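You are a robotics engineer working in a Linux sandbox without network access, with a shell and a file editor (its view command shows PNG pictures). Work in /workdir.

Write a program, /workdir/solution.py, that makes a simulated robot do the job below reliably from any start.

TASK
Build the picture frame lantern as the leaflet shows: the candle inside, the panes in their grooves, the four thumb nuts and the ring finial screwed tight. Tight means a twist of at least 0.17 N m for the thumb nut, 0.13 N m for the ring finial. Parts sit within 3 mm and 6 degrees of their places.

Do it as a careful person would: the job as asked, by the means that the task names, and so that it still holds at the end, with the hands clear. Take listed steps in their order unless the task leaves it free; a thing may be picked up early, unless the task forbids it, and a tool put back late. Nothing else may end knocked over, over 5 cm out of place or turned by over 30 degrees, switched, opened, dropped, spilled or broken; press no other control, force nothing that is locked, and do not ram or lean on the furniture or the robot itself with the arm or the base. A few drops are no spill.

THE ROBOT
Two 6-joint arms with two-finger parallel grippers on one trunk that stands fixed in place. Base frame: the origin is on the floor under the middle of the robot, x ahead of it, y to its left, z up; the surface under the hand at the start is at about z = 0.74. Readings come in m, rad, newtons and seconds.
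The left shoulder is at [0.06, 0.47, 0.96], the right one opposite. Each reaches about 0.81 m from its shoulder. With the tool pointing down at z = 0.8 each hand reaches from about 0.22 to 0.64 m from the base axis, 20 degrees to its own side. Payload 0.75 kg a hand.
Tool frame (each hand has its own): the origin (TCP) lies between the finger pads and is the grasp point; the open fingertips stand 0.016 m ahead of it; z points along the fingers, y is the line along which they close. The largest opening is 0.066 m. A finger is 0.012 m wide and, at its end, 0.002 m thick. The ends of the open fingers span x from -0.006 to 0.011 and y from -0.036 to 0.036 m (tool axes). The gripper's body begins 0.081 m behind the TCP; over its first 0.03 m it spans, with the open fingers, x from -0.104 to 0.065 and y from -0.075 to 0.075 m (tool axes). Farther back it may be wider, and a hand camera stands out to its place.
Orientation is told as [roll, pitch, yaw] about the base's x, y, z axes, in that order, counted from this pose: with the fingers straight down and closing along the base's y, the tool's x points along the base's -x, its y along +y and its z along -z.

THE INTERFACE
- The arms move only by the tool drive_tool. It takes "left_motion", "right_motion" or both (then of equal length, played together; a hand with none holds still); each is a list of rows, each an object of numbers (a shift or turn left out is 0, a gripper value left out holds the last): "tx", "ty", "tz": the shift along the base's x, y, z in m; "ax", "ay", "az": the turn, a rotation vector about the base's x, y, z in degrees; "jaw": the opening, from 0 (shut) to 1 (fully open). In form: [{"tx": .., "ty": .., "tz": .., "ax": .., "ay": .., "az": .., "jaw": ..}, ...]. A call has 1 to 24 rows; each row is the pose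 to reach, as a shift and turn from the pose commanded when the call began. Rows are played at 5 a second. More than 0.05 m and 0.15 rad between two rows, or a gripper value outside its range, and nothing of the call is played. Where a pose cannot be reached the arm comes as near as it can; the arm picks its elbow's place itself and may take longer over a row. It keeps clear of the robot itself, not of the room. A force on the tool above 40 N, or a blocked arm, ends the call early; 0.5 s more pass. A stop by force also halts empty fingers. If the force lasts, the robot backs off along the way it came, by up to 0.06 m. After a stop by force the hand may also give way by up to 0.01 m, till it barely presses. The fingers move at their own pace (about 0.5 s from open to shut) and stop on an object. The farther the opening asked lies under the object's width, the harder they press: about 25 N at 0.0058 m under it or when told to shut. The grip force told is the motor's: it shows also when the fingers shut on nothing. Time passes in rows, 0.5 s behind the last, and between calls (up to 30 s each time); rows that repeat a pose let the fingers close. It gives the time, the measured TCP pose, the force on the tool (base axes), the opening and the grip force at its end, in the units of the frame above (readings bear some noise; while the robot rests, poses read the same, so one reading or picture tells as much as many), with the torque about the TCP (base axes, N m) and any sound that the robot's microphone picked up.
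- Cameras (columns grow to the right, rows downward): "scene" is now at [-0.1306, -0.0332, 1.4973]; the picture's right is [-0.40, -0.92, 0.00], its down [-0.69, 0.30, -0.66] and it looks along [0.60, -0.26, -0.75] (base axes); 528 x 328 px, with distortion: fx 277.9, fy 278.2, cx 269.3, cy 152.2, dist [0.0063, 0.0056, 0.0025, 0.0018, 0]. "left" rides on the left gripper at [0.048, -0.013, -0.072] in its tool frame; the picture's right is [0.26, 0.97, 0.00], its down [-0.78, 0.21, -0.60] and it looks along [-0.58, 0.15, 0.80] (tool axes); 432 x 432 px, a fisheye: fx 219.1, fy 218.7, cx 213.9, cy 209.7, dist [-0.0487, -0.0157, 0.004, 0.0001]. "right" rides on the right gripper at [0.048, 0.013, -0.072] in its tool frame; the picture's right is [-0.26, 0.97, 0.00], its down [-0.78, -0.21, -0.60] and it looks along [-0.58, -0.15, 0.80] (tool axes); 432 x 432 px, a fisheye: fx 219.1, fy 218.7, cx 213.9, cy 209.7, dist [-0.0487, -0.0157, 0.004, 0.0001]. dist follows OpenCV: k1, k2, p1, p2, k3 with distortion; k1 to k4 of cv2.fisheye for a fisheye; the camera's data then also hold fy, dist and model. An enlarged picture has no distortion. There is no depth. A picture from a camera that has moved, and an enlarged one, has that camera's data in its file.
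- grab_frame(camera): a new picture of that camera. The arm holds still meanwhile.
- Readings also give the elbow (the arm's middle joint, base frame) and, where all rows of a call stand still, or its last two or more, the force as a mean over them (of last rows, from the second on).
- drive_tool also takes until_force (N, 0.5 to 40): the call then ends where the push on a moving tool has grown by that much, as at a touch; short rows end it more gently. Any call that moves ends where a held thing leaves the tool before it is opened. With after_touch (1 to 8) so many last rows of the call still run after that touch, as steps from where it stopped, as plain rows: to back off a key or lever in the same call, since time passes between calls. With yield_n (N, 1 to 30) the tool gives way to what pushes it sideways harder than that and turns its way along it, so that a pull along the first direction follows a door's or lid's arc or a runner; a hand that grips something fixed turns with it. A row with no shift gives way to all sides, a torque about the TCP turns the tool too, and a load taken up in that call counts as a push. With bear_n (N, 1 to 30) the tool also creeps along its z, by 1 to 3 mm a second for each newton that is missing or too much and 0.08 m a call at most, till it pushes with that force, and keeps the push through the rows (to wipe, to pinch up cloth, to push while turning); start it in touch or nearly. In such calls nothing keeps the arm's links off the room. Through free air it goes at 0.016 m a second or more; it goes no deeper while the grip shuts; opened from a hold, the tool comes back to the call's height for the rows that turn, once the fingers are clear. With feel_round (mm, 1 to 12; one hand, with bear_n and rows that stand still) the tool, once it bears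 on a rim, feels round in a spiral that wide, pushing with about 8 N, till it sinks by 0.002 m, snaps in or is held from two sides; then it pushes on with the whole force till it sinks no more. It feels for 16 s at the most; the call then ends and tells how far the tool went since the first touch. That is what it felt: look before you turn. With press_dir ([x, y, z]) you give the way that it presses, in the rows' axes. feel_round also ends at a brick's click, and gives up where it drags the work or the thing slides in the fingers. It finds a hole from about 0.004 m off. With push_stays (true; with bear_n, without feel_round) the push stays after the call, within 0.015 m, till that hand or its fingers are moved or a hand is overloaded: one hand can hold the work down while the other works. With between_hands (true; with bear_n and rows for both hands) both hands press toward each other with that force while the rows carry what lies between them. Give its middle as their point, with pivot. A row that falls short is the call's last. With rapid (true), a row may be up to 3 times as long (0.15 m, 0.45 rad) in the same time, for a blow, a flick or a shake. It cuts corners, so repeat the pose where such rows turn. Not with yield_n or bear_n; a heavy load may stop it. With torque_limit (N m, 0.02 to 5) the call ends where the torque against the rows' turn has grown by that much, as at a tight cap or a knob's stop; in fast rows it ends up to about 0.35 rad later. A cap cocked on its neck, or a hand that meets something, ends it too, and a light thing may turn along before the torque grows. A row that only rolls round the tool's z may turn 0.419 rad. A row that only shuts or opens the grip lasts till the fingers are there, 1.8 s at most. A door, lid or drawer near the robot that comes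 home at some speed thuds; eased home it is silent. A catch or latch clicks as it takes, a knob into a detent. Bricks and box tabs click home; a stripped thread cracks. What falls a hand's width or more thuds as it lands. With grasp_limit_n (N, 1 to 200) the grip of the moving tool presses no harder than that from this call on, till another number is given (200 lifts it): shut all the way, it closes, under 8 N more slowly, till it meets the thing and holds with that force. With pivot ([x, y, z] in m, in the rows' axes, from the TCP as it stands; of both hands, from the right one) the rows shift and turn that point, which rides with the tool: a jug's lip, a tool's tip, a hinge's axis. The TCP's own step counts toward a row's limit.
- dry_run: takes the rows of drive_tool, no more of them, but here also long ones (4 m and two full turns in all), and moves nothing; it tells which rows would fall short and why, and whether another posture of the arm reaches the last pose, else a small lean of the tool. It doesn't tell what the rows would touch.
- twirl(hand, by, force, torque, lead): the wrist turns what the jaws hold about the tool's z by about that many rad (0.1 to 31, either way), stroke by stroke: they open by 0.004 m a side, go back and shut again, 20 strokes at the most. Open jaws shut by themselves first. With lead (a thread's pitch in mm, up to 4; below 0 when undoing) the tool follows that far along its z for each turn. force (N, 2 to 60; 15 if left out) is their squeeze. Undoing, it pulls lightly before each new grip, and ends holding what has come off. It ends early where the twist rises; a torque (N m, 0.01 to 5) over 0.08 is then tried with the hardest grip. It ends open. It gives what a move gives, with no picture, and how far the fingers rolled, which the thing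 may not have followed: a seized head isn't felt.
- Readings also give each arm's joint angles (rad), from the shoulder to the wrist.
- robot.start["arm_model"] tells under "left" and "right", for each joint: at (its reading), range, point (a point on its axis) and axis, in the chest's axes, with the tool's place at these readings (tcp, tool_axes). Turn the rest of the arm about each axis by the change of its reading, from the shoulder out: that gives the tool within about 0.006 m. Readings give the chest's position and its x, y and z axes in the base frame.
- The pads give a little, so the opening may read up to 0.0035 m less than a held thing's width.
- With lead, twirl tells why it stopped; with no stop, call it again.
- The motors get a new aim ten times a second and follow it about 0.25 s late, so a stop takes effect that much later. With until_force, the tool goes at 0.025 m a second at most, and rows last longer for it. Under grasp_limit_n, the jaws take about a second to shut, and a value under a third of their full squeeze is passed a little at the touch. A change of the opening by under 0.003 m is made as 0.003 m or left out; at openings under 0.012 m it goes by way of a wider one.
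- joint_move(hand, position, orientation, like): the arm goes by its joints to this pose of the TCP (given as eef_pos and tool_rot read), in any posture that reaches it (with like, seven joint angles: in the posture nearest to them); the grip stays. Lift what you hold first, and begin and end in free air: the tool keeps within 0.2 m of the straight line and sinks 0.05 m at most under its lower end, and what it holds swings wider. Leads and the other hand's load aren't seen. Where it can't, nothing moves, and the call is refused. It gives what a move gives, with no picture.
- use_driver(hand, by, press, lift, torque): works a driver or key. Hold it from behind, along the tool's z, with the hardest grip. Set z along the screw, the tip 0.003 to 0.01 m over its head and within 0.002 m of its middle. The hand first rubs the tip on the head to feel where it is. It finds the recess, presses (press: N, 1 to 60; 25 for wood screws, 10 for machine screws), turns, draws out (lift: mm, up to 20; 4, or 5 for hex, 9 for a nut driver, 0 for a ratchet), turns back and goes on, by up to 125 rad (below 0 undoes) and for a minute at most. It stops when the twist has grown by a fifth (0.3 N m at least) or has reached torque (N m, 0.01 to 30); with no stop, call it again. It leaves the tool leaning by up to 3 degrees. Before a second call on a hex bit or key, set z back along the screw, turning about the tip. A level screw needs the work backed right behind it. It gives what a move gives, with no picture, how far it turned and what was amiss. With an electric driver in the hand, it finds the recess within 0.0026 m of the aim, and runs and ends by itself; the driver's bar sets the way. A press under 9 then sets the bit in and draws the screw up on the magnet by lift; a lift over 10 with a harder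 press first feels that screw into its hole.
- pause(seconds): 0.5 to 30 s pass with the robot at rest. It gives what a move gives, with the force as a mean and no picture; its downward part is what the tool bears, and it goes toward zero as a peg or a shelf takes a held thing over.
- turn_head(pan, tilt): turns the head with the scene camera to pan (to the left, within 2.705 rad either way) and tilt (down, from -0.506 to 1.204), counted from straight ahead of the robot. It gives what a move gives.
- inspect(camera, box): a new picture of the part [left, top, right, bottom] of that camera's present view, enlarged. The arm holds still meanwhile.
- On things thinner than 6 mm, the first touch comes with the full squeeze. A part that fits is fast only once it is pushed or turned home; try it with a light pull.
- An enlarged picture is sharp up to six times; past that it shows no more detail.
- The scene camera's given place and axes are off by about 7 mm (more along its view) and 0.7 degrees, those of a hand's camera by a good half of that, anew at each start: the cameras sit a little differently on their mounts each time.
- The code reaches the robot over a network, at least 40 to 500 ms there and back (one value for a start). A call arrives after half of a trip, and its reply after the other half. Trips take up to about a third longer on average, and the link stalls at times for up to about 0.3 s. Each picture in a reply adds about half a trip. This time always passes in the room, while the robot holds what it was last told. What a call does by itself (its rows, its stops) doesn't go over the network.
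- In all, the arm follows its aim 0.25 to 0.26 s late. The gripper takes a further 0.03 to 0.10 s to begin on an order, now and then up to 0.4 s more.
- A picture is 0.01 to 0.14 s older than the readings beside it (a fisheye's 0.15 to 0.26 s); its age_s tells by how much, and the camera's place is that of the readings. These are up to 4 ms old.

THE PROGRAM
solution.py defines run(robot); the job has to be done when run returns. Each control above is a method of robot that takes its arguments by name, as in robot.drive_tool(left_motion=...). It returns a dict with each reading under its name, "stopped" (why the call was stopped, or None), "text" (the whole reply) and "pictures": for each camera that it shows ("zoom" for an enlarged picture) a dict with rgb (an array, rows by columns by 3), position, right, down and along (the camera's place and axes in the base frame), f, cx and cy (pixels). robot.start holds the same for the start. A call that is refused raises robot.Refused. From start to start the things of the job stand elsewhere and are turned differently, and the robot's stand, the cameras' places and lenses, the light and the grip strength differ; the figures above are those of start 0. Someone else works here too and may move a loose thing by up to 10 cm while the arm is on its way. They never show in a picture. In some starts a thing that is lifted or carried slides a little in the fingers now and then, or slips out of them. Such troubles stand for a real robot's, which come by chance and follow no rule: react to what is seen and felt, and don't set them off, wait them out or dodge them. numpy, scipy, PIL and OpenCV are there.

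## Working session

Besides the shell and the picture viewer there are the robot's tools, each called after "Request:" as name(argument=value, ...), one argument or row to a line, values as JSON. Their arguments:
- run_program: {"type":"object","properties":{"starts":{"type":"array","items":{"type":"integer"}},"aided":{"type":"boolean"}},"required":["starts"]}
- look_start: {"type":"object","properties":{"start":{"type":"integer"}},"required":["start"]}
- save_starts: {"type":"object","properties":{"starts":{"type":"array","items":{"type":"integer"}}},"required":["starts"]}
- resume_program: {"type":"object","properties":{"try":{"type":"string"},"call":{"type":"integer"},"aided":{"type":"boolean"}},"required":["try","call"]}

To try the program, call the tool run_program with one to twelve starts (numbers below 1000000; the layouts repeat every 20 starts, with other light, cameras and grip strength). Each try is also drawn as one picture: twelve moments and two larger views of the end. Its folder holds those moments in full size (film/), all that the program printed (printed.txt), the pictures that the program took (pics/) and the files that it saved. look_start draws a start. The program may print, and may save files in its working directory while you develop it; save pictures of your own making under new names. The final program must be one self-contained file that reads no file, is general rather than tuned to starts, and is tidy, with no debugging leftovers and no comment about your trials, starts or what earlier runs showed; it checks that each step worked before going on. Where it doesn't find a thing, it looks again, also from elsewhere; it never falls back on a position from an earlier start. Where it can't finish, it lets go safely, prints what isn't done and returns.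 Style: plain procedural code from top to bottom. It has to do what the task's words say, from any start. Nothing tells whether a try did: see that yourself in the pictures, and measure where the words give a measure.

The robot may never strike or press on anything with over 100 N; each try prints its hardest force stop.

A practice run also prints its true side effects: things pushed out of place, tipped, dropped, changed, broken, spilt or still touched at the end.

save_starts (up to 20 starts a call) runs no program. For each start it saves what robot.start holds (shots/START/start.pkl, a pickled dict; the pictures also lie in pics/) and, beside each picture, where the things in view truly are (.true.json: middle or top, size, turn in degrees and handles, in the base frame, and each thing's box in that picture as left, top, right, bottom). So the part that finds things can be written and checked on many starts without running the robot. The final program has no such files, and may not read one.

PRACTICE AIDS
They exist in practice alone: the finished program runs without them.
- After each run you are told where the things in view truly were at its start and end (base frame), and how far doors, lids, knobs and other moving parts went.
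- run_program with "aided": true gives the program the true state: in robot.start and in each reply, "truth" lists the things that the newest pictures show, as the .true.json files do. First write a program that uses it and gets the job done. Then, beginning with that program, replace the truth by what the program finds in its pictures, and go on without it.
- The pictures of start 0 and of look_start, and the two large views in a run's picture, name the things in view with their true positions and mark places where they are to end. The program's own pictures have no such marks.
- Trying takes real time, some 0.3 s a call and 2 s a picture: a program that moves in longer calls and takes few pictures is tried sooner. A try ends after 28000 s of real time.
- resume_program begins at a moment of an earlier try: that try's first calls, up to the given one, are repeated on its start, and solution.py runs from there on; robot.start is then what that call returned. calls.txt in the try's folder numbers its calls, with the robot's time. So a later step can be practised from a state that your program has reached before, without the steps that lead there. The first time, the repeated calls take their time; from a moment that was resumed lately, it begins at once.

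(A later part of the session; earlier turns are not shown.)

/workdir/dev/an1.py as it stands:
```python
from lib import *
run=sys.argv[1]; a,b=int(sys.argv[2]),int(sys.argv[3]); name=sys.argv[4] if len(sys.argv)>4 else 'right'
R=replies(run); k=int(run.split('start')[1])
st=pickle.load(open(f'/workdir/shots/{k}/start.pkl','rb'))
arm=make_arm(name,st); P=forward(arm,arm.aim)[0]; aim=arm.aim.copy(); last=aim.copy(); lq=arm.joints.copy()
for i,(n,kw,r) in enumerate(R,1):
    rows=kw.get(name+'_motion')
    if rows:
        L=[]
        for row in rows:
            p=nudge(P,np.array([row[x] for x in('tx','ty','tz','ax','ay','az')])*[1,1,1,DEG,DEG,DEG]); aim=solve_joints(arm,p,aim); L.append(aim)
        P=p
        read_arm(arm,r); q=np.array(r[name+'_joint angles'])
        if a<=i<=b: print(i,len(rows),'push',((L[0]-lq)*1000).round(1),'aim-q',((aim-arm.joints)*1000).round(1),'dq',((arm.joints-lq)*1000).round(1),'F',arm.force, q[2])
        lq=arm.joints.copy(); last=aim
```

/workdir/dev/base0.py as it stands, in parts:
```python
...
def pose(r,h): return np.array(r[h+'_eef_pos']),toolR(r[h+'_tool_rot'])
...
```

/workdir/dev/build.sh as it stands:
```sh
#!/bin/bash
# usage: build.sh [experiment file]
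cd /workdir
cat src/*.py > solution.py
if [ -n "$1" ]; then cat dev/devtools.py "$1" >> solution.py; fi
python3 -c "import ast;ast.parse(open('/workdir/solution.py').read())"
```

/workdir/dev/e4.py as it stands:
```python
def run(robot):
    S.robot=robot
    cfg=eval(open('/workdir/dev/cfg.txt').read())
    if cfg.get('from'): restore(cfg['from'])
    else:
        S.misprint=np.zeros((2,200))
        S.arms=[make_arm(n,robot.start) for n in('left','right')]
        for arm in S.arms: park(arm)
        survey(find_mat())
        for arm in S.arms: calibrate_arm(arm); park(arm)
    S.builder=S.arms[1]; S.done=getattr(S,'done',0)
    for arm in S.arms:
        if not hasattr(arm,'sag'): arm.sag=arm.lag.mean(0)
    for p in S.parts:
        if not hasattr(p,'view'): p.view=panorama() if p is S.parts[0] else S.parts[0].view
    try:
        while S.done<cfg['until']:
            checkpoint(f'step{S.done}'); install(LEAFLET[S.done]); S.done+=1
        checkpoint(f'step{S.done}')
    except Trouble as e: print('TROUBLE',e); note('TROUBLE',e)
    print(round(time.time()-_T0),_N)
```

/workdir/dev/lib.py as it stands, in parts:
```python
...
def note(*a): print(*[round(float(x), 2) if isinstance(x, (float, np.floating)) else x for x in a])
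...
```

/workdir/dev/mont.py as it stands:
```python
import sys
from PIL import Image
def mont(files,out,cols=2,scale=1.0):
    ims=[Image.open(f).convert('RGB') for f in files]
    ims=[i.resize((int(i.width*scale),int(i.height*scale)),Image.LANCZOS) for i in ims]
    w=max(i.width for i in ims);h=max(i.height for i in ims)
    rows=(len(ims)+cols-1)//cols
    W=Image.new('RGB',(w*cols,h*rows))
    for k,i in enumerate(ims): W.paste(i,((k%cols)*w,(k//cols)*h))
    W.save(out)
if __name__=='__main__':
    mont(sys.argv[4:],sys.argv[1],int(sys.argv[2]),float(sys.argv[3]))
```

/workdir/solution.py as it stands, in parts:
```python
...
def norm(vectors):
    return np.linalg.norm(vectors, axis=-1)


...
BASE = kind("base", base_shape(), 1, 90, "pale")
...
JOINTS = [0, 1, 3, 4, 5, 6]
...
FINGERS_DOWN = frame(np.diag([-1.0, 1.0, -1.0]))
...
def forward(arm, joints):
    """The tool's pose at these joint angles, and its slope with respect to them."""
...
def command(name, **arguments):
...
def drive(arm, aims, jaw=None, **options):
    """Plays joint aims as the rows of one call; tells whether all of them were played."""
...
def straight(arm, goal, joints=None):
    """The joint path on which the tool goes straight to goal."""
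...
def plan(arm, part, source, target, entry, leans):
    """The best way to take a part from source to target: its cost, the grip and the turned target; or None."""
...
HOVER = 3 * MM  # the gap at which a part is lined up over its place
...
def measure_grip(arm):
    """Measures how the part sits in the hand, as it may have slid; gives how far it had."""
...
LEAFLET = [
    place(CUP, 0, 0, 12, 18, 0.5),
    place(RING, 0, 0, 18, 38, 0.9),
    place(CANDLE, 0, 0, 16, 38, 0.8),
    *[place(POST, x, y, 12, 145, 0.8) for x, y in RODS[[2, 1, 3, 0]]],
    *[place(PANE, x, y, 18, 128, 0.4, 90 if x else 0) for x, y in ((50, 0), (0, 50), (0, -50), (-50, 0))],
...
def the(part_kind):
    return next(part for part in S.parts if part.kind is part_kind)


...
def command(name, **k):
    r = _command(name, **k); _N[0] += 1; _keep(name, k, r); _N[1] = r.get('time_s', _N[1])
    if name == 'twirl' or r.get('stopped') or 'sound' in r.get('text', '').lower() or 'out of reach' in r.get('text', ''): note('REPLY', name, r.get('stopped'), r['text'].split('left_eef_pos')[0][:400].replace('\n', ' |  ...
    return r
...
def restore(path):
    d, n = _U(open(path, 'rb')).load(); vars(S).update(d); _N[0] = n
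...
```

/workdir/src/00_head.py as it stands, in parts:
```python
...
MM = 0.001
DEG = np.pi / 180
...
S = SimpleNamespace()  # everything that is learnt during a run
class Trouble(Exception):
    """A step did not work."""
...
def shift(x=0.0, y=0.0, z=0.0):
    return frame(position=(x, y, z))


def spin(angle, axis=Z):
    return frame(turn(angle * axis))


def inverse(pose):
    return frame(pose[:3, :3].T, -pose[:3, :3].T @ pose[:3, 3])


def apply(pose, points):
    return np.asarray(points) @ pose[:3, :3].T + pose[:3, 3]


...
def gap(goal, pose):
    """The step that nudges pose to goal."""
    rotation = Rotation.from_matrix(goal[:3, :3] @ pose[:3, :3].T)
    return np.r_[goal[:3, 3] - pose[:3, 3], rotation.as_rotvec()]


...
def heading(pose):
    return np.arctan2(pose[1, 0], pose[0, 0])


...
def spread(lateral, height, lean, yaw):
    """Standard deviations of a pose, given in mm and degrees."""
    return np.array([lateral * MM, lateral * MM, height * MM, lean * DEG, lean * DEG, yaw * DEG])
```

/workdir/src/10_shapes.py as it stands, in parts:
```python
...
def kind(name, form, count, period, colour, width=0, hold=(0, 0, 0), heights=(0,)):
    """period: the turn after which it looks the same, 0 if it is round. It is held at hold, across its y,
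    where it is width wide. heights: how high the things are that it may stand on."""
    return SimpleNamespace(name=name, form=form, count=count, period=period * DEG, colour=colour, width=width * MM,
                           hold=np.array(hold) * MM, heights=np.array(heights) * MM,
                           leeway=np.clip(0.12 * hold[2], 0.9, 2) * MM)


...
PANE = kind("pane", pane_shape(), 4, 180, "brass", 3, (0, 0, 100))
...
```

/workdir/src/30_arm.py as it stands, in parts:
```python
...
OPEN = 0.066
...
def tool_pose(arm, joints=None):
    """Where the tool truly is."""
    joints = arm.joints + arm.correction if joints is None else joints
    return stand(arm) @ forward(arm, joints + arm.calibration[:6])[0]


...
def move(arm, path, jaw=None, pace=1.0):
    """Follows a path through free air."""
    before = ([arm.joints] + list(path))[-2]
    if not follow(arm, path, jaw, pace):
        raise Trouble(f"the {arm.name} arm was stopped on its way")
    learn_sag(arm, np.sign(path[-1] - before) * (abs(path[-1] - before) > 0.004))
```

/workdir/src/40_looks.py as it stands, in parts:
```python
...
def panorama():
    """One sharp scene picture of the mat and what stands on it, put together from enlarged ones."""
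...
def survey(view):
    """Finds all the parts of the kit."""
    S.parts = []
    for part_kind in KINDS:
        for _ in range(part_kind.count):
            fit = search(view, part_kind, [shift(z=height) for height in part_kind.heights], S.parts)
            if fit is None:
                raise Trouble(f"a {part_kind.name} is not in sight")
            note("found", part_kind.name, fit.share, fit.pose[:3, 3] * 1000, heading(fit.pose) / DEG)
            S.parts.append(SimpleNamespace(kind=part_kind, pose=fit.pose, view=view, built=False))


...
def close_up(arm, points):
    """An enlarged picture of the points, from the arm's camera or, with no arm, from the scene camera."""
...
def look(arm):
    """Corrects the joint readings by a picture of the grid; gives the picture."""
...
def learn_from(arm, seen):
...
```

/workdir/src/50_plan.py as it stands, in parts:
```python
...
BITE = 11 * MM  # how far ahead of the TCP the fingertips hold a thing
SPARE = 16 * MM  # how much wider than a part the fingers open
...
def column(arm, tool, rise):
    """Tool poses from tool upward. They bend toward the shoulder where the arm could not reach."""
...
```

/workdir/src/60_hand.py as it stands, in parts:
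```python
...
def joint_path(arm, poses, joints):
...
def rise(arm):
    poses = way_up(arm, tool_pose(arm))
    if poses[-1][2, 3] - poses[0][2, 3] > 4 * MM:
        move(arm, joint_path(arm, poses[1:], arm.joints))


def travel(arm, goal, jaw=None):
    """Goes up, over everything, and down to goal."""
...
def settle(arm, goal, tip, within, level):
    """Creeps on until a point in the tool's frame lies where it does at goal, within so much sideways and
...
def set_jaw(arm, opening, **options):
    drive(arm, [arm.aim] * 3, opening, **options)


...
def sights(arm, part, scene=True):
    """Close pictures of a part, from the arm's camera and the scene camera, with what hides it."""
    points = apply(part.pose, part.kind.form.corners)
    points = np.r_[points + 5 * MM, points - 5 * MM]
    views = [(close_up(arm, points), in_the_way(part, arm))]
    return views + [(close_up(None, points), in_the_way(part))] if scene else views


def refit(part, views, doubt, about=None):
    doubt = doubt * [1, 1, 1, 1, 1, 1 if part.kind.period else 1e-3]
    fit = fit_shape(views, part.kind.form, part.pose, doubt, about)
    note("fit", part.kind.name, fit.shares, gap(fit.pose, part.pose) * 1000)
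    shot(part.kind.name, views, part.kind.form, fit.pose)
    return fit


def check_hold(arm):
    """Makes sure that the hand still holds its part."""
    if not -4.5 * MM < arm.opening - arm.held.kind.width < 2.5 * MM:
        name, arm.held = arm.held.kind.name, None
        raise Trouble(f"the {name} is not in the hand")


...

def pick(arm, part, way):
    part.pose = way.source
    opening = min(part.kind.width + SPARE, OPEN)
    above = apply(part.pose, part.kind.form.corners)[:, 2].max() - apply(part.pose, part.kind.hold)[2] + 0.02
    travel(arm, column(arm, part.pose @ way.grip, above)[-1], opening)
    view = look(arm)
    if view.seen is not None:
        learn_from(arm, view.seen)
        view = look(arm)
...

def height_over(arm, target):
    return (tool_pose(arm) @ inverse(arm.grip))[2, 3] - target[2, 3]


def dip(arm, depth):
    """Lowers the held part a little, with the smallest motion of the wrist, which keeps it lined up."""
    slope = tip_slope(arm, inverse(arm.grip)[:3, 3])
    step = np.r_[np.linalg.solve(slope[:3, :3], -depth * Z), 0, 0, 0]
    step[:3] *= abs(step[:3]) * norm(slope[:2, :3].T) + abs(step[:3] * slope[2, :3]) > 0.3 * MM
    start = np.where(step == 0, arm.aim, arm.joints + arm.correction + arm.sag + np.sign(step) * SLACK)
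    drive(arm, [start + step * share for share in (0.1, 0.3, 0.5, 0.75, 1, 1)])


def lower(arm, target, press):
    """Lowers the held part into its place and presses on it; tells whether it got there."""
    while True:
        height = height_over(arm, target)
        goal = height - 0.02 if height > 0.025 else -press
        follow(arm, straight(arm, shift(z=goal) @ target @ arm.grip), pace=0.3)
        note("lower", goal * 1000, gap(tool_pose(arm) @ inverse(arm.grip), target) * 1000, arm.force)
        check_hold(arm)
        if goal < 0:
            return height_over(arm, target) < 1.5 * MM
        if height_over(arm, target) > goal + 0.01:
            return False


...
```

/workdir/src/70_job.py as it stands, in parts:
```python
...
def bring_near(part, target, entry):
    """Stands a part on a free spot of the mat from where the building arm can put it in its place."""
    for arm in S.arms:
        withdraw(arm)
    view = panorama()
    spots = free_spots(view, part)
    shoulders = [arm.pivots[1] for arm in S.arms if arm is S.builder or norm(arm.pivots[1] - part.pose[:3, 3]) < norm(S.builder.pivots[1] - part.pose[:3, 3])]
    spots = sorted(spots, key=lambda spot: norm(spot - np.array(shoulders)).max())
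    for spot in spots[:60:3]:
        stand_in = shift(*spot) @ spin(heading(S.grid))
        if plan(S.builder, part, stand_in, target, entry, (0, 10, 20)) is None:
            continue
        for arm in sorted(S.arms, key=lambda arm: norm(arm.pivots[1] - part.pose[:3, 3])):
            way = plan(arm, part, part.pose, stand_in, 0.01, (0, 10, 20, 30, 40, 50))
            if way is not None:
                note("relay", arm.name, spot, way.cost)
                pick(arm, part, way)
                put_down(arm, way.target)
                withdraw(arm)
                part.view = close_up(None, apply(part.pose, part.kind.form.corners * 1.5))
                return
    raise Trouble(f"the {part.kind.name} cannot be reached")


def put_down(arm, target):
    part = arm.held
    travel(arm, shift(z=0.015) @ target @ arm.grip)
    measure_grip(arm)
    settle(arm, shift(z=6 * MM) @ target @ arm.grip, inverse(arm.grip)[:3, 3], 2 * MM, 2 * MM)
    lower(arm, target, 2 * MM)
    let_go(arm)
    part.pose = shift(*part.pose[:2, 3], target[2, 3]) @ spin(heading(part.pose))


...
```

Request:
resume_program(
  try="015_start1",
  call=441,
)

```text
start 1: the program ran to its end; ended at 728 s after 107 calls; force stops 0; side effects: none; picture: runs/017_start1/film.png
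truly, at the start (base frame, m): candle cup middle [0.353, 0.108, 0.759], turned -90.0 degrees; beaded ring middle [0.383, 0.008, 0.761], turned -90.0 degrees; unlit candle middle [0.353, 0.188, 0.776], turned -90.0 degrees; grooved post middle [0.368, -0.297, 0.804], turned -90.0 degrees; framed pane middle [0.488, -0.316, 0.8], turned 0.0 degrees; grooved post middle [0.368, -0.357, 0.804], turned -90.0 degrees; framed pane middle [0.488, -0.371, 0.8], turned 0.0 degrees; grooved post middle [0.368, -0.417, 0.804], turned -90.0 degrees; framed pane middle [0.488, -0.426, 0.8], turned 0.0 degrees; grooved post middle [0.368, -0.477, 0.804], turned -90.0 degrees; framed pane middle [0.488, -0.481, 0.8], turned 0.0 degrees; lantern crown plate middle [0.478, 0.158, 0.762], turned -90.0 degrees; lantern roof middle [0.498, 0.008, 0.781], turned -90.0 degrees; round hood middle [0.288, 0.008, 0.752], turned -90.0 degrees; thumb nut middle [0.283, -0.297, 0.754], turned -90.0 degrees; thumb nut middle [0.283, -0.357, 0.754], turned -90.0 degrees
truly, at the end (base frame, m): candle cup middle [0.453, -0.146, 0.771], turned -89.0 degrees; beaded ring middle [0.454, -0.147, 0.769], turned -78.0 degrees; unlit candle middle [0.453, -0.146, 0.792], turned -90.0 degrees; grooved post middle [0.503, -0.097, 0.816], turned -90.0 degrees; framed pane middle [0.488, -0.318, 0.8], turned 0.0 degrees; grooved post middle [0.503, -0.197, 0.816], turned -90.0 degrees; framed pane middle [0.488, -0.373, 0.8], turned 0.0 degrees; grooved post middle [0.403, -0.097, 0.816], turned -91.0 degrees; framed pane middle [0.488, -0.428, 0.8], turned 0.0 degrees; grooved post middle [0.404, -0.197, 0.816], turned -89.0 degrees; framed pane middle [0.488, -0.483, 0.8], turned 0.0 degrees; lantern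 crown plate middle [0.478, 0.158, 0.762], turned -90.0 degrees; lantern roof middle [0.498, 0.008, 0.781], turned -90.0 degrees; round hood middle [0.288, 0.008, 0.752], turned -90.0 degrees; thumb nut middle [0.283, -0.297, 0.754], turned -90.0 degrees; thumb nut middle [0.283, -0.357, 0.754], turned -90.0 degrees
TROUBLE the pane is not where it was
897 [548, 727.1, 19]
```

```bash
cd /workdir; grep -v "look\|inch" runs/017_start1/log.txt | cut -c1-170 | tail -70; ls runs/017_start1 runs/017_start1/shots | tr '\n' ' '
```

```text
[441 0s] PLAN post 0.05 -0.64 0.35 0.0
[445 594s] fit post [0.59 0.78] [ 0.09  0.4  -0.08  4.2   3.44 18.97]
[446 596s] settled 1 [-0.85 -0.65 -3.38 -7.49  9.75 -0.04]
[449 601s] settled 2 [ 0.07 -0.05 -0.65  1.36 -6.79  3.61]
[450 603s] closed post 19.2 26.1
[452 603s] fit post [0.55] [ 0.05 -0.15 -0.01 -3.5  -2.04 -3.99]
[452 603s] grip [-0.54  0.08  0.68 -0.41 -8.28 -0.11]
[457 610s] fit post [0.58 0.68] [ 0.35 -0.16 -0.03 -2.09 -3.45  0.63]
[457 610s] fit post [0.59 0.67] [ 0.45 -0.19 -0.21 -1.8  -1.86  2.21]
[460 610s] fit base [0.72 0.73 0.78] [ 0.01  0.12 -0.02 -0.04 -0.1  -0.29]
[461 612s] settled 1 [-0.27 -0.39 -0.75  0.6  -3.58  8.25]
[462 614s] dip 133.0 [  0.85   0.26 121.95 -10.5   18.27  -8.74] [-2.6 -0.9  0.5]
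[463 616s] lower 101.95 [ 0.15 -0.7  95.49 -8.17  3.35 -6.85] [ 5.3  4.7 -0.2]
[464 618s] lower 75.49 [-0.06 -0.51 69.72 -1.33  3.08 -7.81] [1.1 0.  1.7]
[465 620s] lower 49.72 [-0.15 -0.38 44.15 -0.    0.9  -8.2 ] [1.1 0.3 1.5]
[466 622s] lower 24.15 [ 0.06 -0.49 19.17 -0.22 -1.43 -7.73] [1.9 0.2 1.6]
[467 625s] lower -4.0 [ 0.84  0.13 -0.1   4.49 -8.04 -5.6 ] [-0.1 -2.2 15.4]
[472 627s] fit post [0.64 0.7 ] [-0.56 -0.44  0.3  -9.62  4.97 -6.44]
[472 627s] PLACED post [  0.28  -0.36   0.29  -3.39  -7.09 -12.84]
[473 630s] PLAN post 0.05 -0.63 0.33 0.0
[478 636s] fit post [0.56 0.77] [ 0.24  0.38 -0.1   5.14  3.1  21.98]
[479 638s] settled 1 [-0.97  1.36 -1.82  4.98  4.63  1.82]
[482 642s] settled 2 [ 0.39 -0.31 -0.19 -1.5  -4.32 -1.9 ]
[483 644s] closed post 19.1 26.1
[485 644s] fit post [0.64] [  0.26  -0.15   0.   -11.97  -1.71  -1.92]
[485 644s] grip [-0.89 -0.75  0.24 13.66 -6.08  4.7 ]
[490 652s] fit post [0.61 0.56] [ 0.12  0.06 -0.04  1.04 -1.23  1.33]
[490 652s] fit post [0.6  0.58] [ 0.19  0.07 -0.22  1.44  0.83  4.07]
[493 652s] fit base [0.68 0.67 0.79] [ 0.12 -0.05 -0.01  0.02 -0.04 -0.59]
[495 656s] settled 2 [ 0.66 -0.23  1.66  9.   -4.81 -1.29]
[496 658s] dip 133.0 [  0.24   0.06 122.74 -19.38  17.02  -1.24] [-1.6 -1.1  0.4]
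[497 660s] lower 102.74 [ 0.27 -0.42 99.68 -0.86  1.54 -4.84] [4.  5.6 0.2]
[498 662s] lower 79.68 [-0.58  0.24 77.1  -2.32  3.29 -5.12] [0.8 0.1 1.1]
[499 664s] lower 57.1 [-0.67 -0.23 54.75 -3.    3.75 -5.45] [ 0.9 -0.9  1.3]
[500 666s] lower 34.75 [-0.07 -0.58 32.18 -4.53  0.07 -5.07] [0.3 1.4 1. ]
[501 668s] lower 12.18 [-0.77 -0.65 10.01 -3.16  3.25 -7.61] [0.8 1.1 1.8]
[502 670s] lower -4.0 [-0.36 -0.45 -0.35  0.07  1.84 -9.89] [-0.8  0.3 11.5]
[507 672s] fit post [0.59 0.54] [ 0.25  0.35  0.01  0.53 -0.85 -0.02]
[507 672s] PLACED post [  0.01  -0.06  -0.25  -0.38  -0.56 -16.05]
[508 675s] PLAN post 0.06 -0.55 0.3 0.0
[513 682s] fit post [0.57 0.73] [ 0.16  0.35 -0.06  4.83  4.35 18.83]
[514 684s] settled 1 [ 0.5   0.72 -0.26  1.22 -3.83 -0.07]
[516 688s] settled 1 [-0.54 -0.65  0.06 -5.6  -5.29 12.25]
[517 690s] closed post 19.3 25.5
[519 690s] fit post [0.6] [  0.21   0.51  -0.01  -8.72  -2.39 -16.39]
[519 690s] grip [ 0.44 -1.04  0.04 16.37 -5.79  1.4 ]
[524 697s] fit post [0.62 0.77] [ 0.27  0.1  -0.06  1.15 -2.31 -0.32]
[524 697s] fit post [0.63 0.78] [ 0.33  0.09 -0.24  1.65 -0.62 -0.69]
[527 697s] fit base [0.68 0.68 0.76] [-0.08 -0.   -0.   -0.01 -0.06  1.05]
[530 702s] settled 3 [ 0.22 -0.43 -0.41  5.32 -2.61  1.  ]
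[531 704s] dip 133.0 [  0.24  -0.02 127.28 -17.41  15.26  -0.2 ] [-1.9 -1.5  0.6]
[532 706s] lower 107.28 [  0.98   0.14 109.06  -2.65  -3.97   5.22] [ 2.2  3.7 -0.1]
[533 708s] lower 89.06 [ 1.04  0.08 89.64 -3.2  -3.71  4.28] [-0.2  0.3  1.2]
[534 710s] lower 69.64 [ 1.06 -0.4  70.56 -3.91 -2.99  2.93] [-1.1 -0.2  1.8]
[535 712s] lower 50.56 [ 0.7  -0.57 51.32 -5.03 -1.91  5.23] [-0.2 -0.3  1.3]
[536 715s] lower 31.32 [ 0.93 -0.78 32.9  -4.37 -3.58  4.26] [-1.3  0.2  0.7]
[537 717s] lower 12.9 [ 1.11 -0.85 14.24 -4.82 -3.76  3.46] [-1.7  1.7  1.6]
[538 719s] lower -4.0 [ 1.56 -0.19 -0.19  1.59 -6.92  4.97] [-1.2 -0.7 10.7]
[543 721s] fit post [0.69 0.89] [-0.28 -0.01 -0.05 -1.79  0.69  2.92]
[543 721s] PLACED post [ 1.03 -0.45 -0.12 -0.99 -5.28 11.38]
[544 724s] PLAN pane 2.43 0.28 90.34 10.0
[548 727s] fit pane [0.2  0.72] [  1.49  -1.49   0.06 -14.12  -1.45   1.01]
[548 727s] TROUBLE the pane is not where it was
runs/017_start1: calls.txt cp_0441_step4.pkl cp_0454_hover.pkl cp_0473_step5.pkl cp_0487_hover.pkl cp_0508_step6.pkl cp_0521_hover.pkl cp_0544_step7.pkl film film.png log.txt pics printed.txt replies.pkl shots solution.py  runs/017_start1/shots: 0445_post.jpg 0452_post.jpg 0457_post.jpg 0460_base.jpg 0472_post.jpg 0478_post.jpg 0485_post.jpg 0490_post.jpg 0493_base.jpg 0507_post.jpg 0513_post.jpg 0519_post.jpg 0524_post.jpg 0527_base.jpg 0543_post.jpg 0548_pane.jpg 
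```

View /workdir/runs/017_start1/shots/0548_pane.jpg

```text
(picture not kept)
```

```bash
cd /workdir; ls runs/017_start1/pics | tail -6; python3 dev/mont.py /tmp/m.png 2 1.4 $(ls runs/017_start1/pics/*.png | tail -2)
```

```text
591_zoom.json
591_zoom.png
592_zoom.json
592_zoom.png
593_zoom.json
593_zoom.png
```

View /tmp/m.png

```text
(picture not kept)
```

```bash
cd /workdir; python3 - <<'E'
s=open('src/60_hand.py').read()
a=s.index('def pick(arm'); b=s.index('def dip(')
s=s[:a]+'''def upright(pose):
    return shift(*pose[:3, 3]) @ spin(heading(pose))


def pick(arm, part, way):
    part.pose = way.source
    opening = min(part.kind.width + SPARE, OPEN)
    above = apply(part.pose, part.kind.form.corners)[:, 2].max() - apply(part.pose, part.kind.hold)[2] + 0.02
    travel(arm, column(arm, upright(part.pose) @ way.grip, above)[-1], opening)
    view = look(arm)
    if view.seen is not None:
        learn_from(arm, view.seen)
    doubt = spread(2, 1.5 if len(part.kind.heights) > 1 else 0.3, 0.6, 3)
    doubt[3] = 2.5 * DEG if part.kind is PANE else doubt[3]
    fit = refit(part, sights(arm, part), doubt, part.pose)
    if fit.shares[0] < 0.35:
        raise Trouble(f"the {part.kind.name} is not where it was")
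    part.pose = upright(fit.pose)
    goal, pads = part.pose @ way.grip, BITE * Z
    settle(arm, column(arm, goal, above)[-1], pads, 2 * MM, 5 * MM)
    move(arm, joint_path(arm, column(arm, shift(z=2 * MM) @ goal, above - 2 * MM)[-2::-1], arm.joints), pace=0.5)
    settle(arm, goal, pads, 0.8 * MM, part.kind.leeway)
    set_jaw(arm, 0)
    standing, arm.held, arm.grip = part.pose, part, way.grip
    note("closed", part.kind.name, arm.opening * 1000, arm.squeeze)
    check_hold(arm)
    look(arm)
    part.pose = standing
    part.pose = refit(part, sights(arm, part, False), spread(1, 0.15, 0.6, 2)).pose
    arm.grip = inverse(part.pose) @ tool_pose(arm)
    note("grip", gap(inverse(arm.grip), inverse(way.grip)) * 1000)
    rise(arm)
    check_hold(arm)


'''+s[b:]
open('src/60_hand.py','w').write(s)
s=open('src/40_looks.py').read()
s=s.replace("pose=fit.pose, view=view, built=False","pose=fit.pose, built=False")
open('src/40_looks.py','w').write(s)
s=open('src/70_job.py').read()
s=s.replace("                part.view = close_up(None, apply(part.pose, part.kind.form.corners * 1.5))\n","")
s=s.replace("part.pose = shift(*part.pose[:2, 3], target[2, 3]) @ spin(heading(part.pose))","part.pose = shift(z=target[2, 3] - part.pose[2, 3]) @ upright(part.pose)")
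open('src/70_job.py','w').write(s)
s=open('dev/e4.py').read()
s=s.replace("        if not hasattr(p,'view'): p.view=panorama() if p is S.parts[0] else S.parts[0].view\n","        p.view=None\n")
open('dev/e4.py','w').write(s)
E
echo "{'from':'/workdir/runs/017_start1/cp_0544_step7.pkl','until':12}" > dev/cfg.txt; dev/build.sh dev/e4.py; sed -n '543,545p' runs/017_start1/calls.txt; head -3 runs/017_start1/calls.txt; wc -l runs/017_start1/calls.txt
```

```text
543 721.5 s inspect
544 724.0 s drive_tool
545 727.1 s drive_tool
1 5.4 s drive_tool
2 6.9 s drive_tool
3 9.6 s drive_tool
548 runs/017_start1/calls.txt
```

Request:
resume_program(
  try="017_start1",
  call=544,
)

```text
start 1: the program crashed; ended at 757 s after 29 calls; force stops 0; side effects: ln pane0 is still touched; picture: runs/018_start1/film.png
truly, at the start (base frame, m): candle cup middle [0.353, 0.108, 0.759], turned -90.0 degrees; beaded ring middle [0.383, 0.008, 0.761], turned -90.0 degrees; unlit candle middle [0.353, 0.188, 0.776], turned -90.0 degrees; grooved post middle [0.368, -0.297, 0.804], turned -90.0 degrees; framed pane middle [0.488, -0.316, 0.8], turned 0.0 degrees; grooved post middle [0.368, -0.357, 0.804], turned -90.0 degrees; framed pane middle [0.488, -0.371, 0.8], turned 0.0 degrees; grooved post middle [0.368, -0.417, 0.804], turned -90.0 degrees; framed pane middle [0.488, -0.426, 0.8], turned 0.0 degrees; grooved post middle [0.368, -0.477, 0.804], turned -90.0 degrees; framed pane middle [0.488, -0.481, 0.8], turned 0.0 degrees; lantern crown plate middle [0.478, 0.158, 0.762], turned -90.0 degrees; lantern roof middle [0.498, 0.008, 0.781], turned -90.0 degrees; round hood middle [0.288, 0.008, 0.752], turned -90.0 degrees; thumb nut middle [0.283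, -0.297, 0.754], turned -90.0 degrees; thumb nut middle [0.283, -0.357, 0.754], turned -90.0 degrees
truly, at the end (base frame, m): candle cup middle [0.453, -0.146, 0.771], turned -89.0 degrees; beaded ring middle [0.454, -0.147, 0.769], turned -78.0 degrees; unlit candle middle [0.453, -0.146, 0.792], turned -90.0 degrees; grooved post middle [0.503, -0.097, 0.816], turned -90.0 degrees; framed pane middle [0.504, -0.147, 0.921], turned 90.0 degrees; grooved post middle [0.503, -0.197, 0.816], turned -90.0 degrees; framed pane middle [0.488, -0.373, 0.8], turned 0.0 degrees; grooved post middle [0.403, -0.097, 0.816], turned -91.0 degrees; framed pane middle [0.488, -0.428, 0.8], turned 0.0 degrees; grooved post middle [0.404, -0.197, 0.816], turned -89.0 degrees; framed pane middle [0.488, -0.483, 0.8], turned 0.0 degrees; lantern crown plate middle [0.478, 0.158, 0.762], turned -90.0 degrees; lantern roof middle [0.498, 0.008, 0.781], turned -90.0 degrees; round hood middle [0.288, 0.008, 0.752], turned -90.0 degrees; thumb nut middle [0.283, -0.297, 0.754], turned -90.0 degrees; thumb nut middle [0.283, -0.357, 0.754], turned -90.0 degrees
Traceback (most recent call last):
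  File "solution.py", line 1451, in run
    checkpoint(f'step{S.done}'); install(LEAFLET[S.done]); S.done+=1
                                 ~~~~~~~^^^^^^^^^^^^^^^^^
  File "solution.py", line 1385, in install
    target = insert(arm, step, inverse(target) @ way.target)
  File "solution.py", line 1366, in insert
    if height_over(arm, target) < step.entry - 2.5 * MM and lower(arm, target, 4 * MM):
       ^^^^^^^^^^^
NameError: name 'height_over' is not defined
```

```bash
cd /workdir; grep -v "look\|inch" runs/018_start1/log.txt | cut -c1-150 | tail -90
```

```text
[544 0s] PLAN pane 2.43 0.28 90.34 10.0
[548 727s] fit pane [0.53 0.74] [ 1.74 -1.46 -0.09 36.04  0.62  2.41]
[548 727s] settled 0 [ 0.41 -0.12 -0.49  3.5   3.92 -5.02]
[550 731s] settled 1 [-0.52  0.57  0.33  3.07 -2.94 -6.4 ]
[551 732s] closed pane 1.9 26.2
[553 732s] fit pane [0.51] [ 0.3  -0.53  0.01 -1.51  2.19  2.31]
[553 732s] grip [-0.32  0.42 -0.11 -2.46 -2.57  5.83]
[559 742s] fit pane [0.61 0.69] [ 0.51  0.04 -0.26 -0.26 -5.45  2.04]
[559 742s] fit pane [0.6 0.7] [ 0.61  0.01 -0.39 -0.78 -6.36  1.92]
[562 742s] fit base [0.6  0.6  0.76] [ 0.15  0.05  0.   -0.02 -0.03  1.55]
[572 755s] settled 9 [ -1.43  -0.91   0.62 -11.29  -0.13   1.78]
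[573 757s] dip 110.0 [ -0.05  -0.03 103.11   2.61  14.52  -1.86] [-4.9 -2.9 -1.2]
```

```bash
cd /workdir; python3 - <<'E'
s=open('src/60_hand.py').read()
s=s.replace('def lower(arm','''def height_over(arm, target):
    return (tool_pose(arm) @ inverse(arm.grip))[2, 3] - target[2, 3]


def lower(arm''')
open('src/60_hand.py','w').write(s)
E
grep inch runs/018_start1/log.txt | tail -10; python3 -m pyflakes --version 2>&1 | head -1; cd dev; python3 an1.py 018_start1 0 0 >/dev/null; cd ../runs/018_start1/shots; ls; python3 /workdir/dev/mont.py /tmp/m.png 1 1.2 0559_pane.jpg 0562_base.jpg
```

```text
[563 745s] inch [ -4.32 -20.27  42.85  -0.   -32.53  -0.  ] [ -5.5   -9.68  27.01   0.25 -17.93  -1.1 ]
[564 746s] inch [  0.   -11.44  18.71  -0.   -16.7   -0.  ] [ -0.5  -17.11  30.     0.14 -25.07  -5.04]
[565 747s] inch [ 0.73  0.   -0.85 -0.    0.    0.  ] [-0.45 -1.49  0.11  3.17 -4.86 -0.15]
[566 748s] inch [-0.41 -1.82  4.53 -0.    0.    0.  ] [ 0.14 -3.99  3.53 -3.43  4.42  0.14]
[567 749s] inch [ 1.11  4.14 -3.4  -0.    0.    0.  ] [-0.   -0.39  0.58  1.12 -7.91  0.01]
[568 750s] inch [ 0.57  0.    4.61 -0.    0.    0.  ] [ 0.97  2.93 10.36  0.24 -1.67 -0.03]
[569 752s] inch [-0.37 -3.77 -2.29 -0.    0.    0.  ] [-0.38 -3.61  1.28  0.43  0.69 -1.  ]
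[570 753s] inch [-0.    0.   -4.16 -0.    0.    0.  ] [  0.23  -1.38 -17.59  -0.62  10.84   0.98]
[571 754s] inch [-0.    7.38 -0.84 -0.    0.    0.  ] [-0.55  9.77 -0.43  0.63 -6.23 -1.94]
[572 755s] inch [ 0.   -4.68  6.33 -0.    0.    0.  ] [-0.29 -1.8   4.23 -2.02  4.83  1.67]
python3.13: No module named pyflakes
0548_pane.jpg
0553_pane.jpg
0559_pane.jpg
0562_base.jpg
```

View /tmp/m.png

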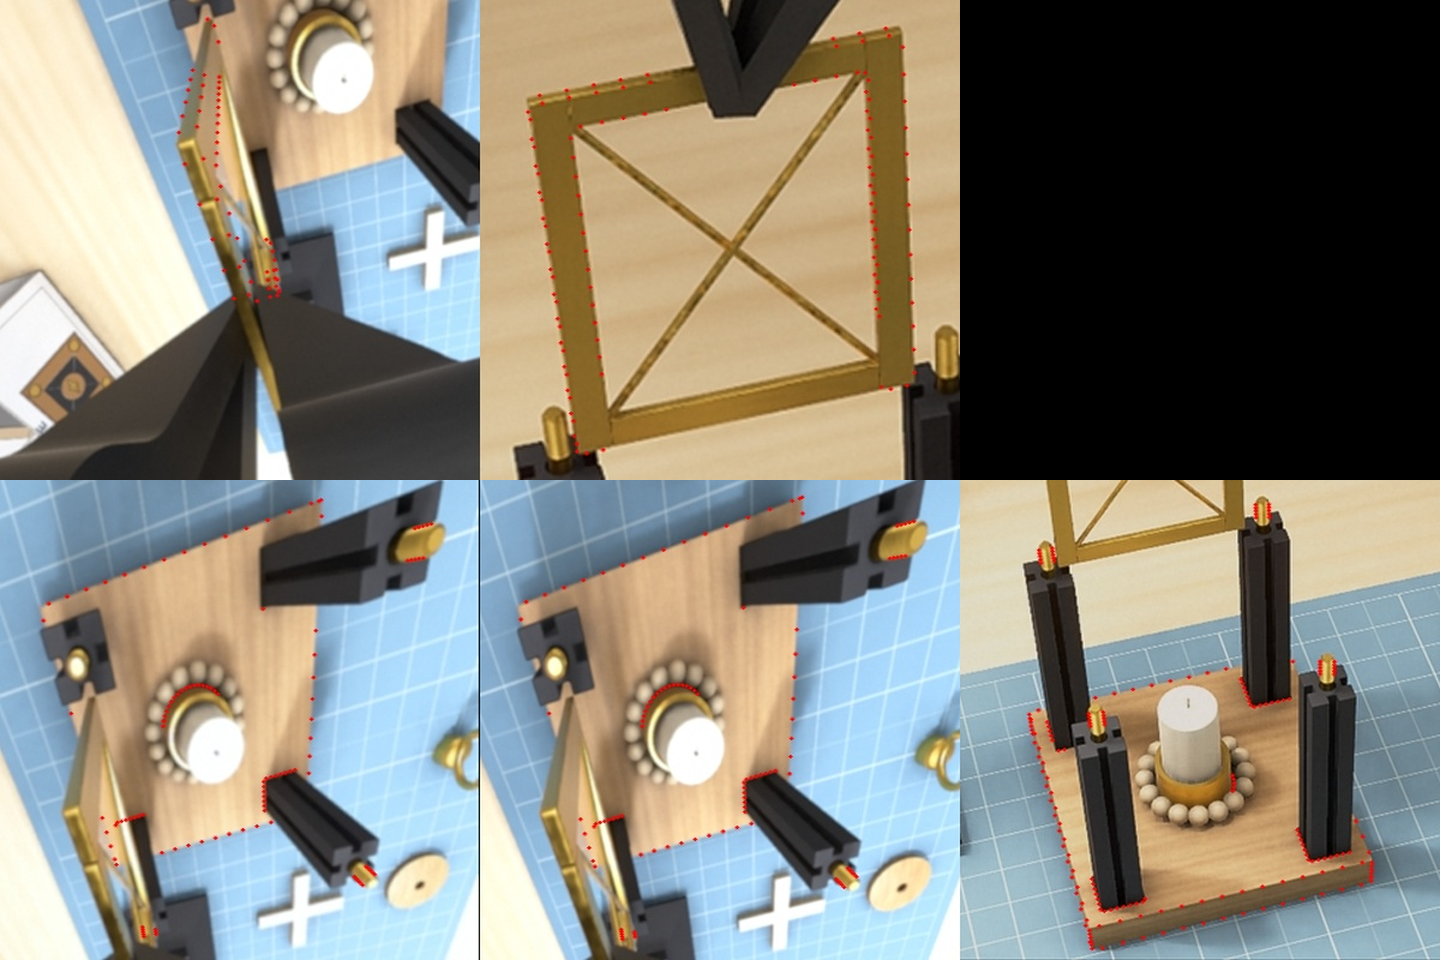

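```bash
cd /workdir; cat > dev/undefined.py <<'E'
import ast,builtins,sys,symtable
src=open('/workdir/solution.py').read(); t=symtable.symtable(src,'s','exec'); top={s.get_name() for s in t.get_symbols() if s.is_assigned() or s.is_imported() or s.is_namespace()}
used=set()
def walk(t):
    for s in t.get_symbols():
        if s.is_global() and s.is_referenced():
            used.add(s.get_name())
            if s.get_name() not in top and not hasattr(builtins,s.get_name()): print('UNDEFINED',s.get_name(),'in',t.get_name())
    for c in t.get_children(): walk(c)
walk(t)
if len(sys.argv)>1: print('unused',sorted(top-used))
E
echo 'python3 dev/undefined.py' >> dev/build.sh
cat > dev/e6.py <<'E'
def spiral(arm, radii, per=8):
    pose=tool_pose(arm,arm.aim); a=arm.aim.copy()
    poses=[shift(r*np.cos(k*2*np.pi/per),r*np.sin(k*2*np.pi/per))@pose for k,r in enumerate(radii)]+[pose]*2
    drive(arm,joint_path(arm,poses,a))
def run(robot):
    S.robot=robot; restore('/workdir/runs/017_start1/cp_0544_step7.pkl'); arm=S.builder; step=LEAFLET[7]
    part=min((p for p in S.parts if p.kind is PANE),key=lambda p:norm(p.pose[:3,3]-the(BASE).pose[:3,3]))
    target=the(BASE).pose@step.pose; way=plan(arm,part,part.pose,target,step.entry,(0,10,20))
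    pick(arm,part,way); target=way.target
    travel(arm,shift(z=step.entry+0.008)@target@arm.grip); measure_grip(arm)
    def rec(tag): note(tag,gap(tool_pose(arm)@inverse(arm.grip),shift(z=step.entry)@target)*1000,arm.force)
    for k,(dx,dy) in enumerate([(2,0),(-2,0),(0,2),(0,-2),(1.5,1.5),(-1.5,1.5)]*2):
        note('TRIAL',k,dx,dy)
        settle(arm,shift(dx*MM,dy*MM,step.entry+HOVER)@target@arm.grip,inverse(arm.grip)[:3,3],1*MM,1.5*MM)
        dip(arm,HOVER+(5*MM if k<6 else 1*MM)); rec('dip')
        if k<6:
            for radii in (np.linspace(2,5,22),np.linspace(4,7,22)):
                if height_over(arm,target)<step.entry-2.5*MM: break
                spiral(arm,radii*MM); rec('spiral')
        else:
            r=command('drive_tool',right_motion=[{'tx':0}]*2,bear_n=4,feel_round=4,press_dir=[0,0,-1]); note(r['text'].split('left_eef_pos')[0][:400].replace('\n',' | ')); rec('feel')
            arm.aim=arm.joints+arm.sag
        h=height_over(arm,target)
        move(arm,straight(arm,shift(z=step.entry+0.008-h)@tool_pose(arm)),pace=0.5); measure_grip(arm)
    q=np.zeros(7); q[JOINTS]=arm.joints; goal=shift(z=0.02)@forward(arm,arm.joints)[0]
    r=command('joint_move',hand='right',position=goal[:3,3].tolist(),orientation=Rotation.from_matrix((goal@FINGERS_DOWN)[:3,:3]).as_euler('xyz').tolist(),like=q.tolist())
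    note(r['text'][:300].replace('\n',' | '),gap(forward(arm,arm.joints)[0],goal)*1000)
    print(round(time.time()-_T0),_N)
E
dev/build.sh dev/e6.py
```

```text
UNDEFINED screw in install
```

Request:
resume_program(
  try="017_start1",
  call=544,
)

```text
start 1: the program crashed; ended at 880 s after 94 calls; force stops 0; side effects: ln pane0 is still touched; picture: runs/019_start1/film.png
truly, at the start (base frame, m): candle cup middle [0.353, 0.108, 0.759], turned -90.0 degrees; beaded ring middle [0.383, 0.008, 0.761], turned -90.0 degrees; unlit candle middle [0.353, 0.188, 0.776], turned -90.0 degrees; grooved post middle [0.368, -0.297, 0.804], turned -90.0 degrees; framed pane middle [0.488, -0.316, 0.8], turned 0.0 degrees; grooved post middle [0.368, -0.357, 0.804], turned -90.0 degrees; framed pane middle [0.488, -0.371, 0.8], turned 0.0 degrees; grooved post middle [0.368, -0.417, 0.804], turned -90.0 degrees; framed pane middle [0.488, -0.426, 0.8], turned 0.0 degrees; grooved post middle [0.368, -0.477, 0.804], turned -90.0 degrees; framed pane middle [0.488, -0.481, 0.8], turned 0.0 degrees; lantern crown plate middle [0.478, 0.158, 0.762], turned -90.0 degrees; lantern roof middle [0.498, 0.008, 0.781], turned -90.0 degrees; round hood middle [0.288, 0.008, 0.752], turned -90.0 degrees; thumb nut middle [0.283, -0.297, 0.754], turned -90.0 degrees; thumb nut middle [0.283, -0.357, 0.754], turned -90.0 degrees
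truly, at the end (base frame, m): candle cup middle [0.453, -0.147, 0.771], turned -90.0 degrees; beaded ring middle [0.454, -0.147, 0.769], turned -79.0 degrees; unlit candle middle [0.453, -0.146, 0.792], turned -90.0 degrees; grooved post middle [0.503, -0.098, 0.816], turned -92.0 degrees; framed pane middle [0.503, -0.149, 0.839], turned 90.0 degrees; grooved post middle [0.503, -0.198, 0.816], turned -90.0 degrees; framed pane middle [0.488, -0.372, 0.8], turned 0.0 degrees; grooved post middle [0.404, -0.097, 0.816], turned -90.0 degrees; framed pane middle [0.488, -0.427, 0.8], turned 0.0 degrees; grooved post middle [0.403, -0.197, 0.816], turned -90.0 degrees; framed pane middle [0.488, -0.482, 0.8], turned 0.0 degrees; lantern crown plate middle [0.478, 0.158, 0.762], turned -90.0 degrees; lantern roof middle [0.498, 0.008, 0.781], turned -90.0 degrees; round hood middle [0.288, 0.008, 0.752], turned -90.0 degrees; thumb nut middle [0.283, -0.297, 0.754], turned -90.0 degrees; thumb nut middle [0.283, -0.357, 0.754], turned -90.0 degrees
Traceback (most recent call last):
  File "solution.py", line 1461, in run
    move(arm,straight(arm,shift(z=step.entry+0.008-h)@tool_pose(arm)),pace=0.5); measure_grip(arm)
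             ~~~~~~~~^^^^^^^^^^^^^^^^^^^^^^^^^^^^^^^^^^^^^^^^^^^^^^^^
  File "solution.py", line 633, in straight
    raise Trouble("a pose is out of reach")
<run_path>.Trouble: a pose is out of reach
```

```bash
cd /workdir; grep -v "look\|inch" runs/019_start1/log.txt | cut -c1-330 | awk '/fit pane/{n++; if(n%2) next} {print}' | tail -90
```

```text
[548 727s] settled 0 [ 0.42  0.04 -0.59  5.49  5.48 -5.16]
[551 732s] settled 2 [  0.08  -0.84   0.01   8.05  -2.69 -12.77]
[552 734s] closed pane 1.9 25.7
[554 734s] fit pane [0.5] [ -0.11  -0.14   0.   -11.     3.51  -5.7 ]
[554 734s] grip [-0.01 -0.64  0.51  7.53  0.8  17.67]
[560 744s] fit pane [0.59 0.68] [-0.82  0.59 -0.54  2.57  6.   13.22]
[560 744s] TRIAL 0 2 0
[562 747s] settled 2 [ 0.26 -0.24  1.02 -6.61 -4.44 -0.02]
[563 748s] dip [ 1.73  0.03 -3.67  1.19 10.58 -0.48] [-4.2 -2.4 -1. ]
[567 750s] fit pane [0.57 0.71] [ 0.03  0.02  0.22 -0.04 -1.44  2.3 ]
[567 750s] TRIAL 1 -2 0
[570 754s] settled 3 [-0.68  0.43  0.1  -5.74  1.15  8.75]
[571 756s] dip [-0.54  0.11 -2.77  1.01  7.72 -8.73] [-2.  -1.3 -0.2]
[575 758s] fit pane [0.6  0.69] [ 0.09  0.07  0.14  0.12 -1.61  2.9 ]
[575 758s] TRIAL 2 0 2
[577 761s] settled 2 [-0.91 -0.58  0.11 -3.04 -6.09  8.65]
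[578 762s] dip [  0.95   1.81  -3.12  -0.83  10.24 -10.06] [-2.6 -3.2  1.9]
[582 764s] fit pane [0.57 0.72] [ 0.1   0.1   0.08 -0.42 -1.4   2.02]
[582 764s] TRIAL 3 0 -2
[584 767s] settled 2 [ 0.18 -0.49  0.3  -5.76  0.04  0.92]
[585 769s] dip [ 1.19 -1.71 -0.32  2.13  4.26 -1.73] [-1.2 -0.2  3.5]
[586 774s] spiral [-1.68 -2.12 -9.77 -3.86 19.63  0.16] [-3.  -1.6 -3. ]
[590 776s] fit pane [0.58 0.7 ] [ 0.2   0.92  0.13  9.61 -2.64  0.22]
[590 776s] TRIAL 4 1.5 1.5
[593 780s] settled 3 [  0.29  -0.95  -0.09 -10.75  -5.73   6.8 ]
[594 782s] dip [ 1.05  0.58 -4.84  1.84 17.94 -8.89] [-4.8 -2.7 -1.8]
[598 784s] fit pane [0.57 0.71] [-0.32  0.3   0.21  2.66  2.28  3.34]
[598 784s] TRIAL 5 -1.5 1.5
[600 787s] settled 2 [ 0.52  0.35  1.67 -0.07 -5.67  2.68]
[601 789s] dip [-1.1   1.07 -3.78 -4.37  8.96 -3.22] [-3.5 -2.2 -0.6]
[605 790s] fit pane [0.55 0.74] [ 0.28 -0.29 -0.1  -1.61 -3.2  -1.32]
[605 790s] TRIAL 6 2 0
[607 794s] settled 2 [ 0.16 -0.18  0.28 -0.04  0.55 -1.93]
[608 795s] dip [ 3.02  0.44  1.07 -1.83  1.44  2.2 ] [-3.8 -2.1 -0.5]
[609 813s] time_s: 812.9 | 
[609 813s] feel [  7.83   8.09  -3.82   4.93 -10.54  -8.79] [0.8 0.2 6.9]
[613 814s] fit pane [0.56 0.68] [ 0.32  8.87  1.1  89.96 -2.83 -2.53]
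[613 814s] TRIAL 7 -2 0
[618 821s] settled 5 [ -1.12   0.63  -0.59 -13.35  -3.58  10.51]
[619 822s] dip [ 0.92  0.87  0.75 12.17  1.3  -8.5 ] [-4.4 -3.2 -1.5]
[620 835s] time_s: 835.2 | 
[620 835s] feel [ -0.2    0.29 -81.97   8.65   4.88 -15.08] [2.6 0.7 0. ]
[624 838s] fit pane [0.45 0.73] [-0.05  1.42 -0.08 15.09 -0.57  1.58]
[624 838s] TRIAL 8 0 2
[626 841s] settled 2 [-1.06  0.34 -0.78  0.35  2.92  2.47]
[627 843s] dip [  4.11   2.99   2.29   4.14 -11.32  -3.61] [1.2 1.7 1.1]
[628 858s] REPLY drive_tool stopped in row 2 (right hand): it sank and bears again, or is held from two sides; the commanded pose is now the measured one time_s: 858.4 |  None
[628 858s] time_s: 858.4 | 
[628 858s] feel [ 3.39 -2.38 -7.09 11.45 -9.96  1.29] [-3.  -2.1 -2.5]
[632 860s] fit pane [0.48 0.64] [  1.32  15.81   2.28 160.98 -12.54   1.53]
[632 860s] TRIAL 9 0 -2
[636 865s] settled 4 [-0.38  1.2   0.51  2.77  0.18 10.1 ]
[637 867s] dip [  0.67  -1.11 -12.25  -9.57   8.48  -6.7 ] [ 4.4  3.7 -1.1]
[638 880s] time_s: 879.7 | 
[638 880s] feel [ -0.88  -2.55 -88.39  -6.61   2.99 -10.31] [ 4.   2.6 -0.2]
```

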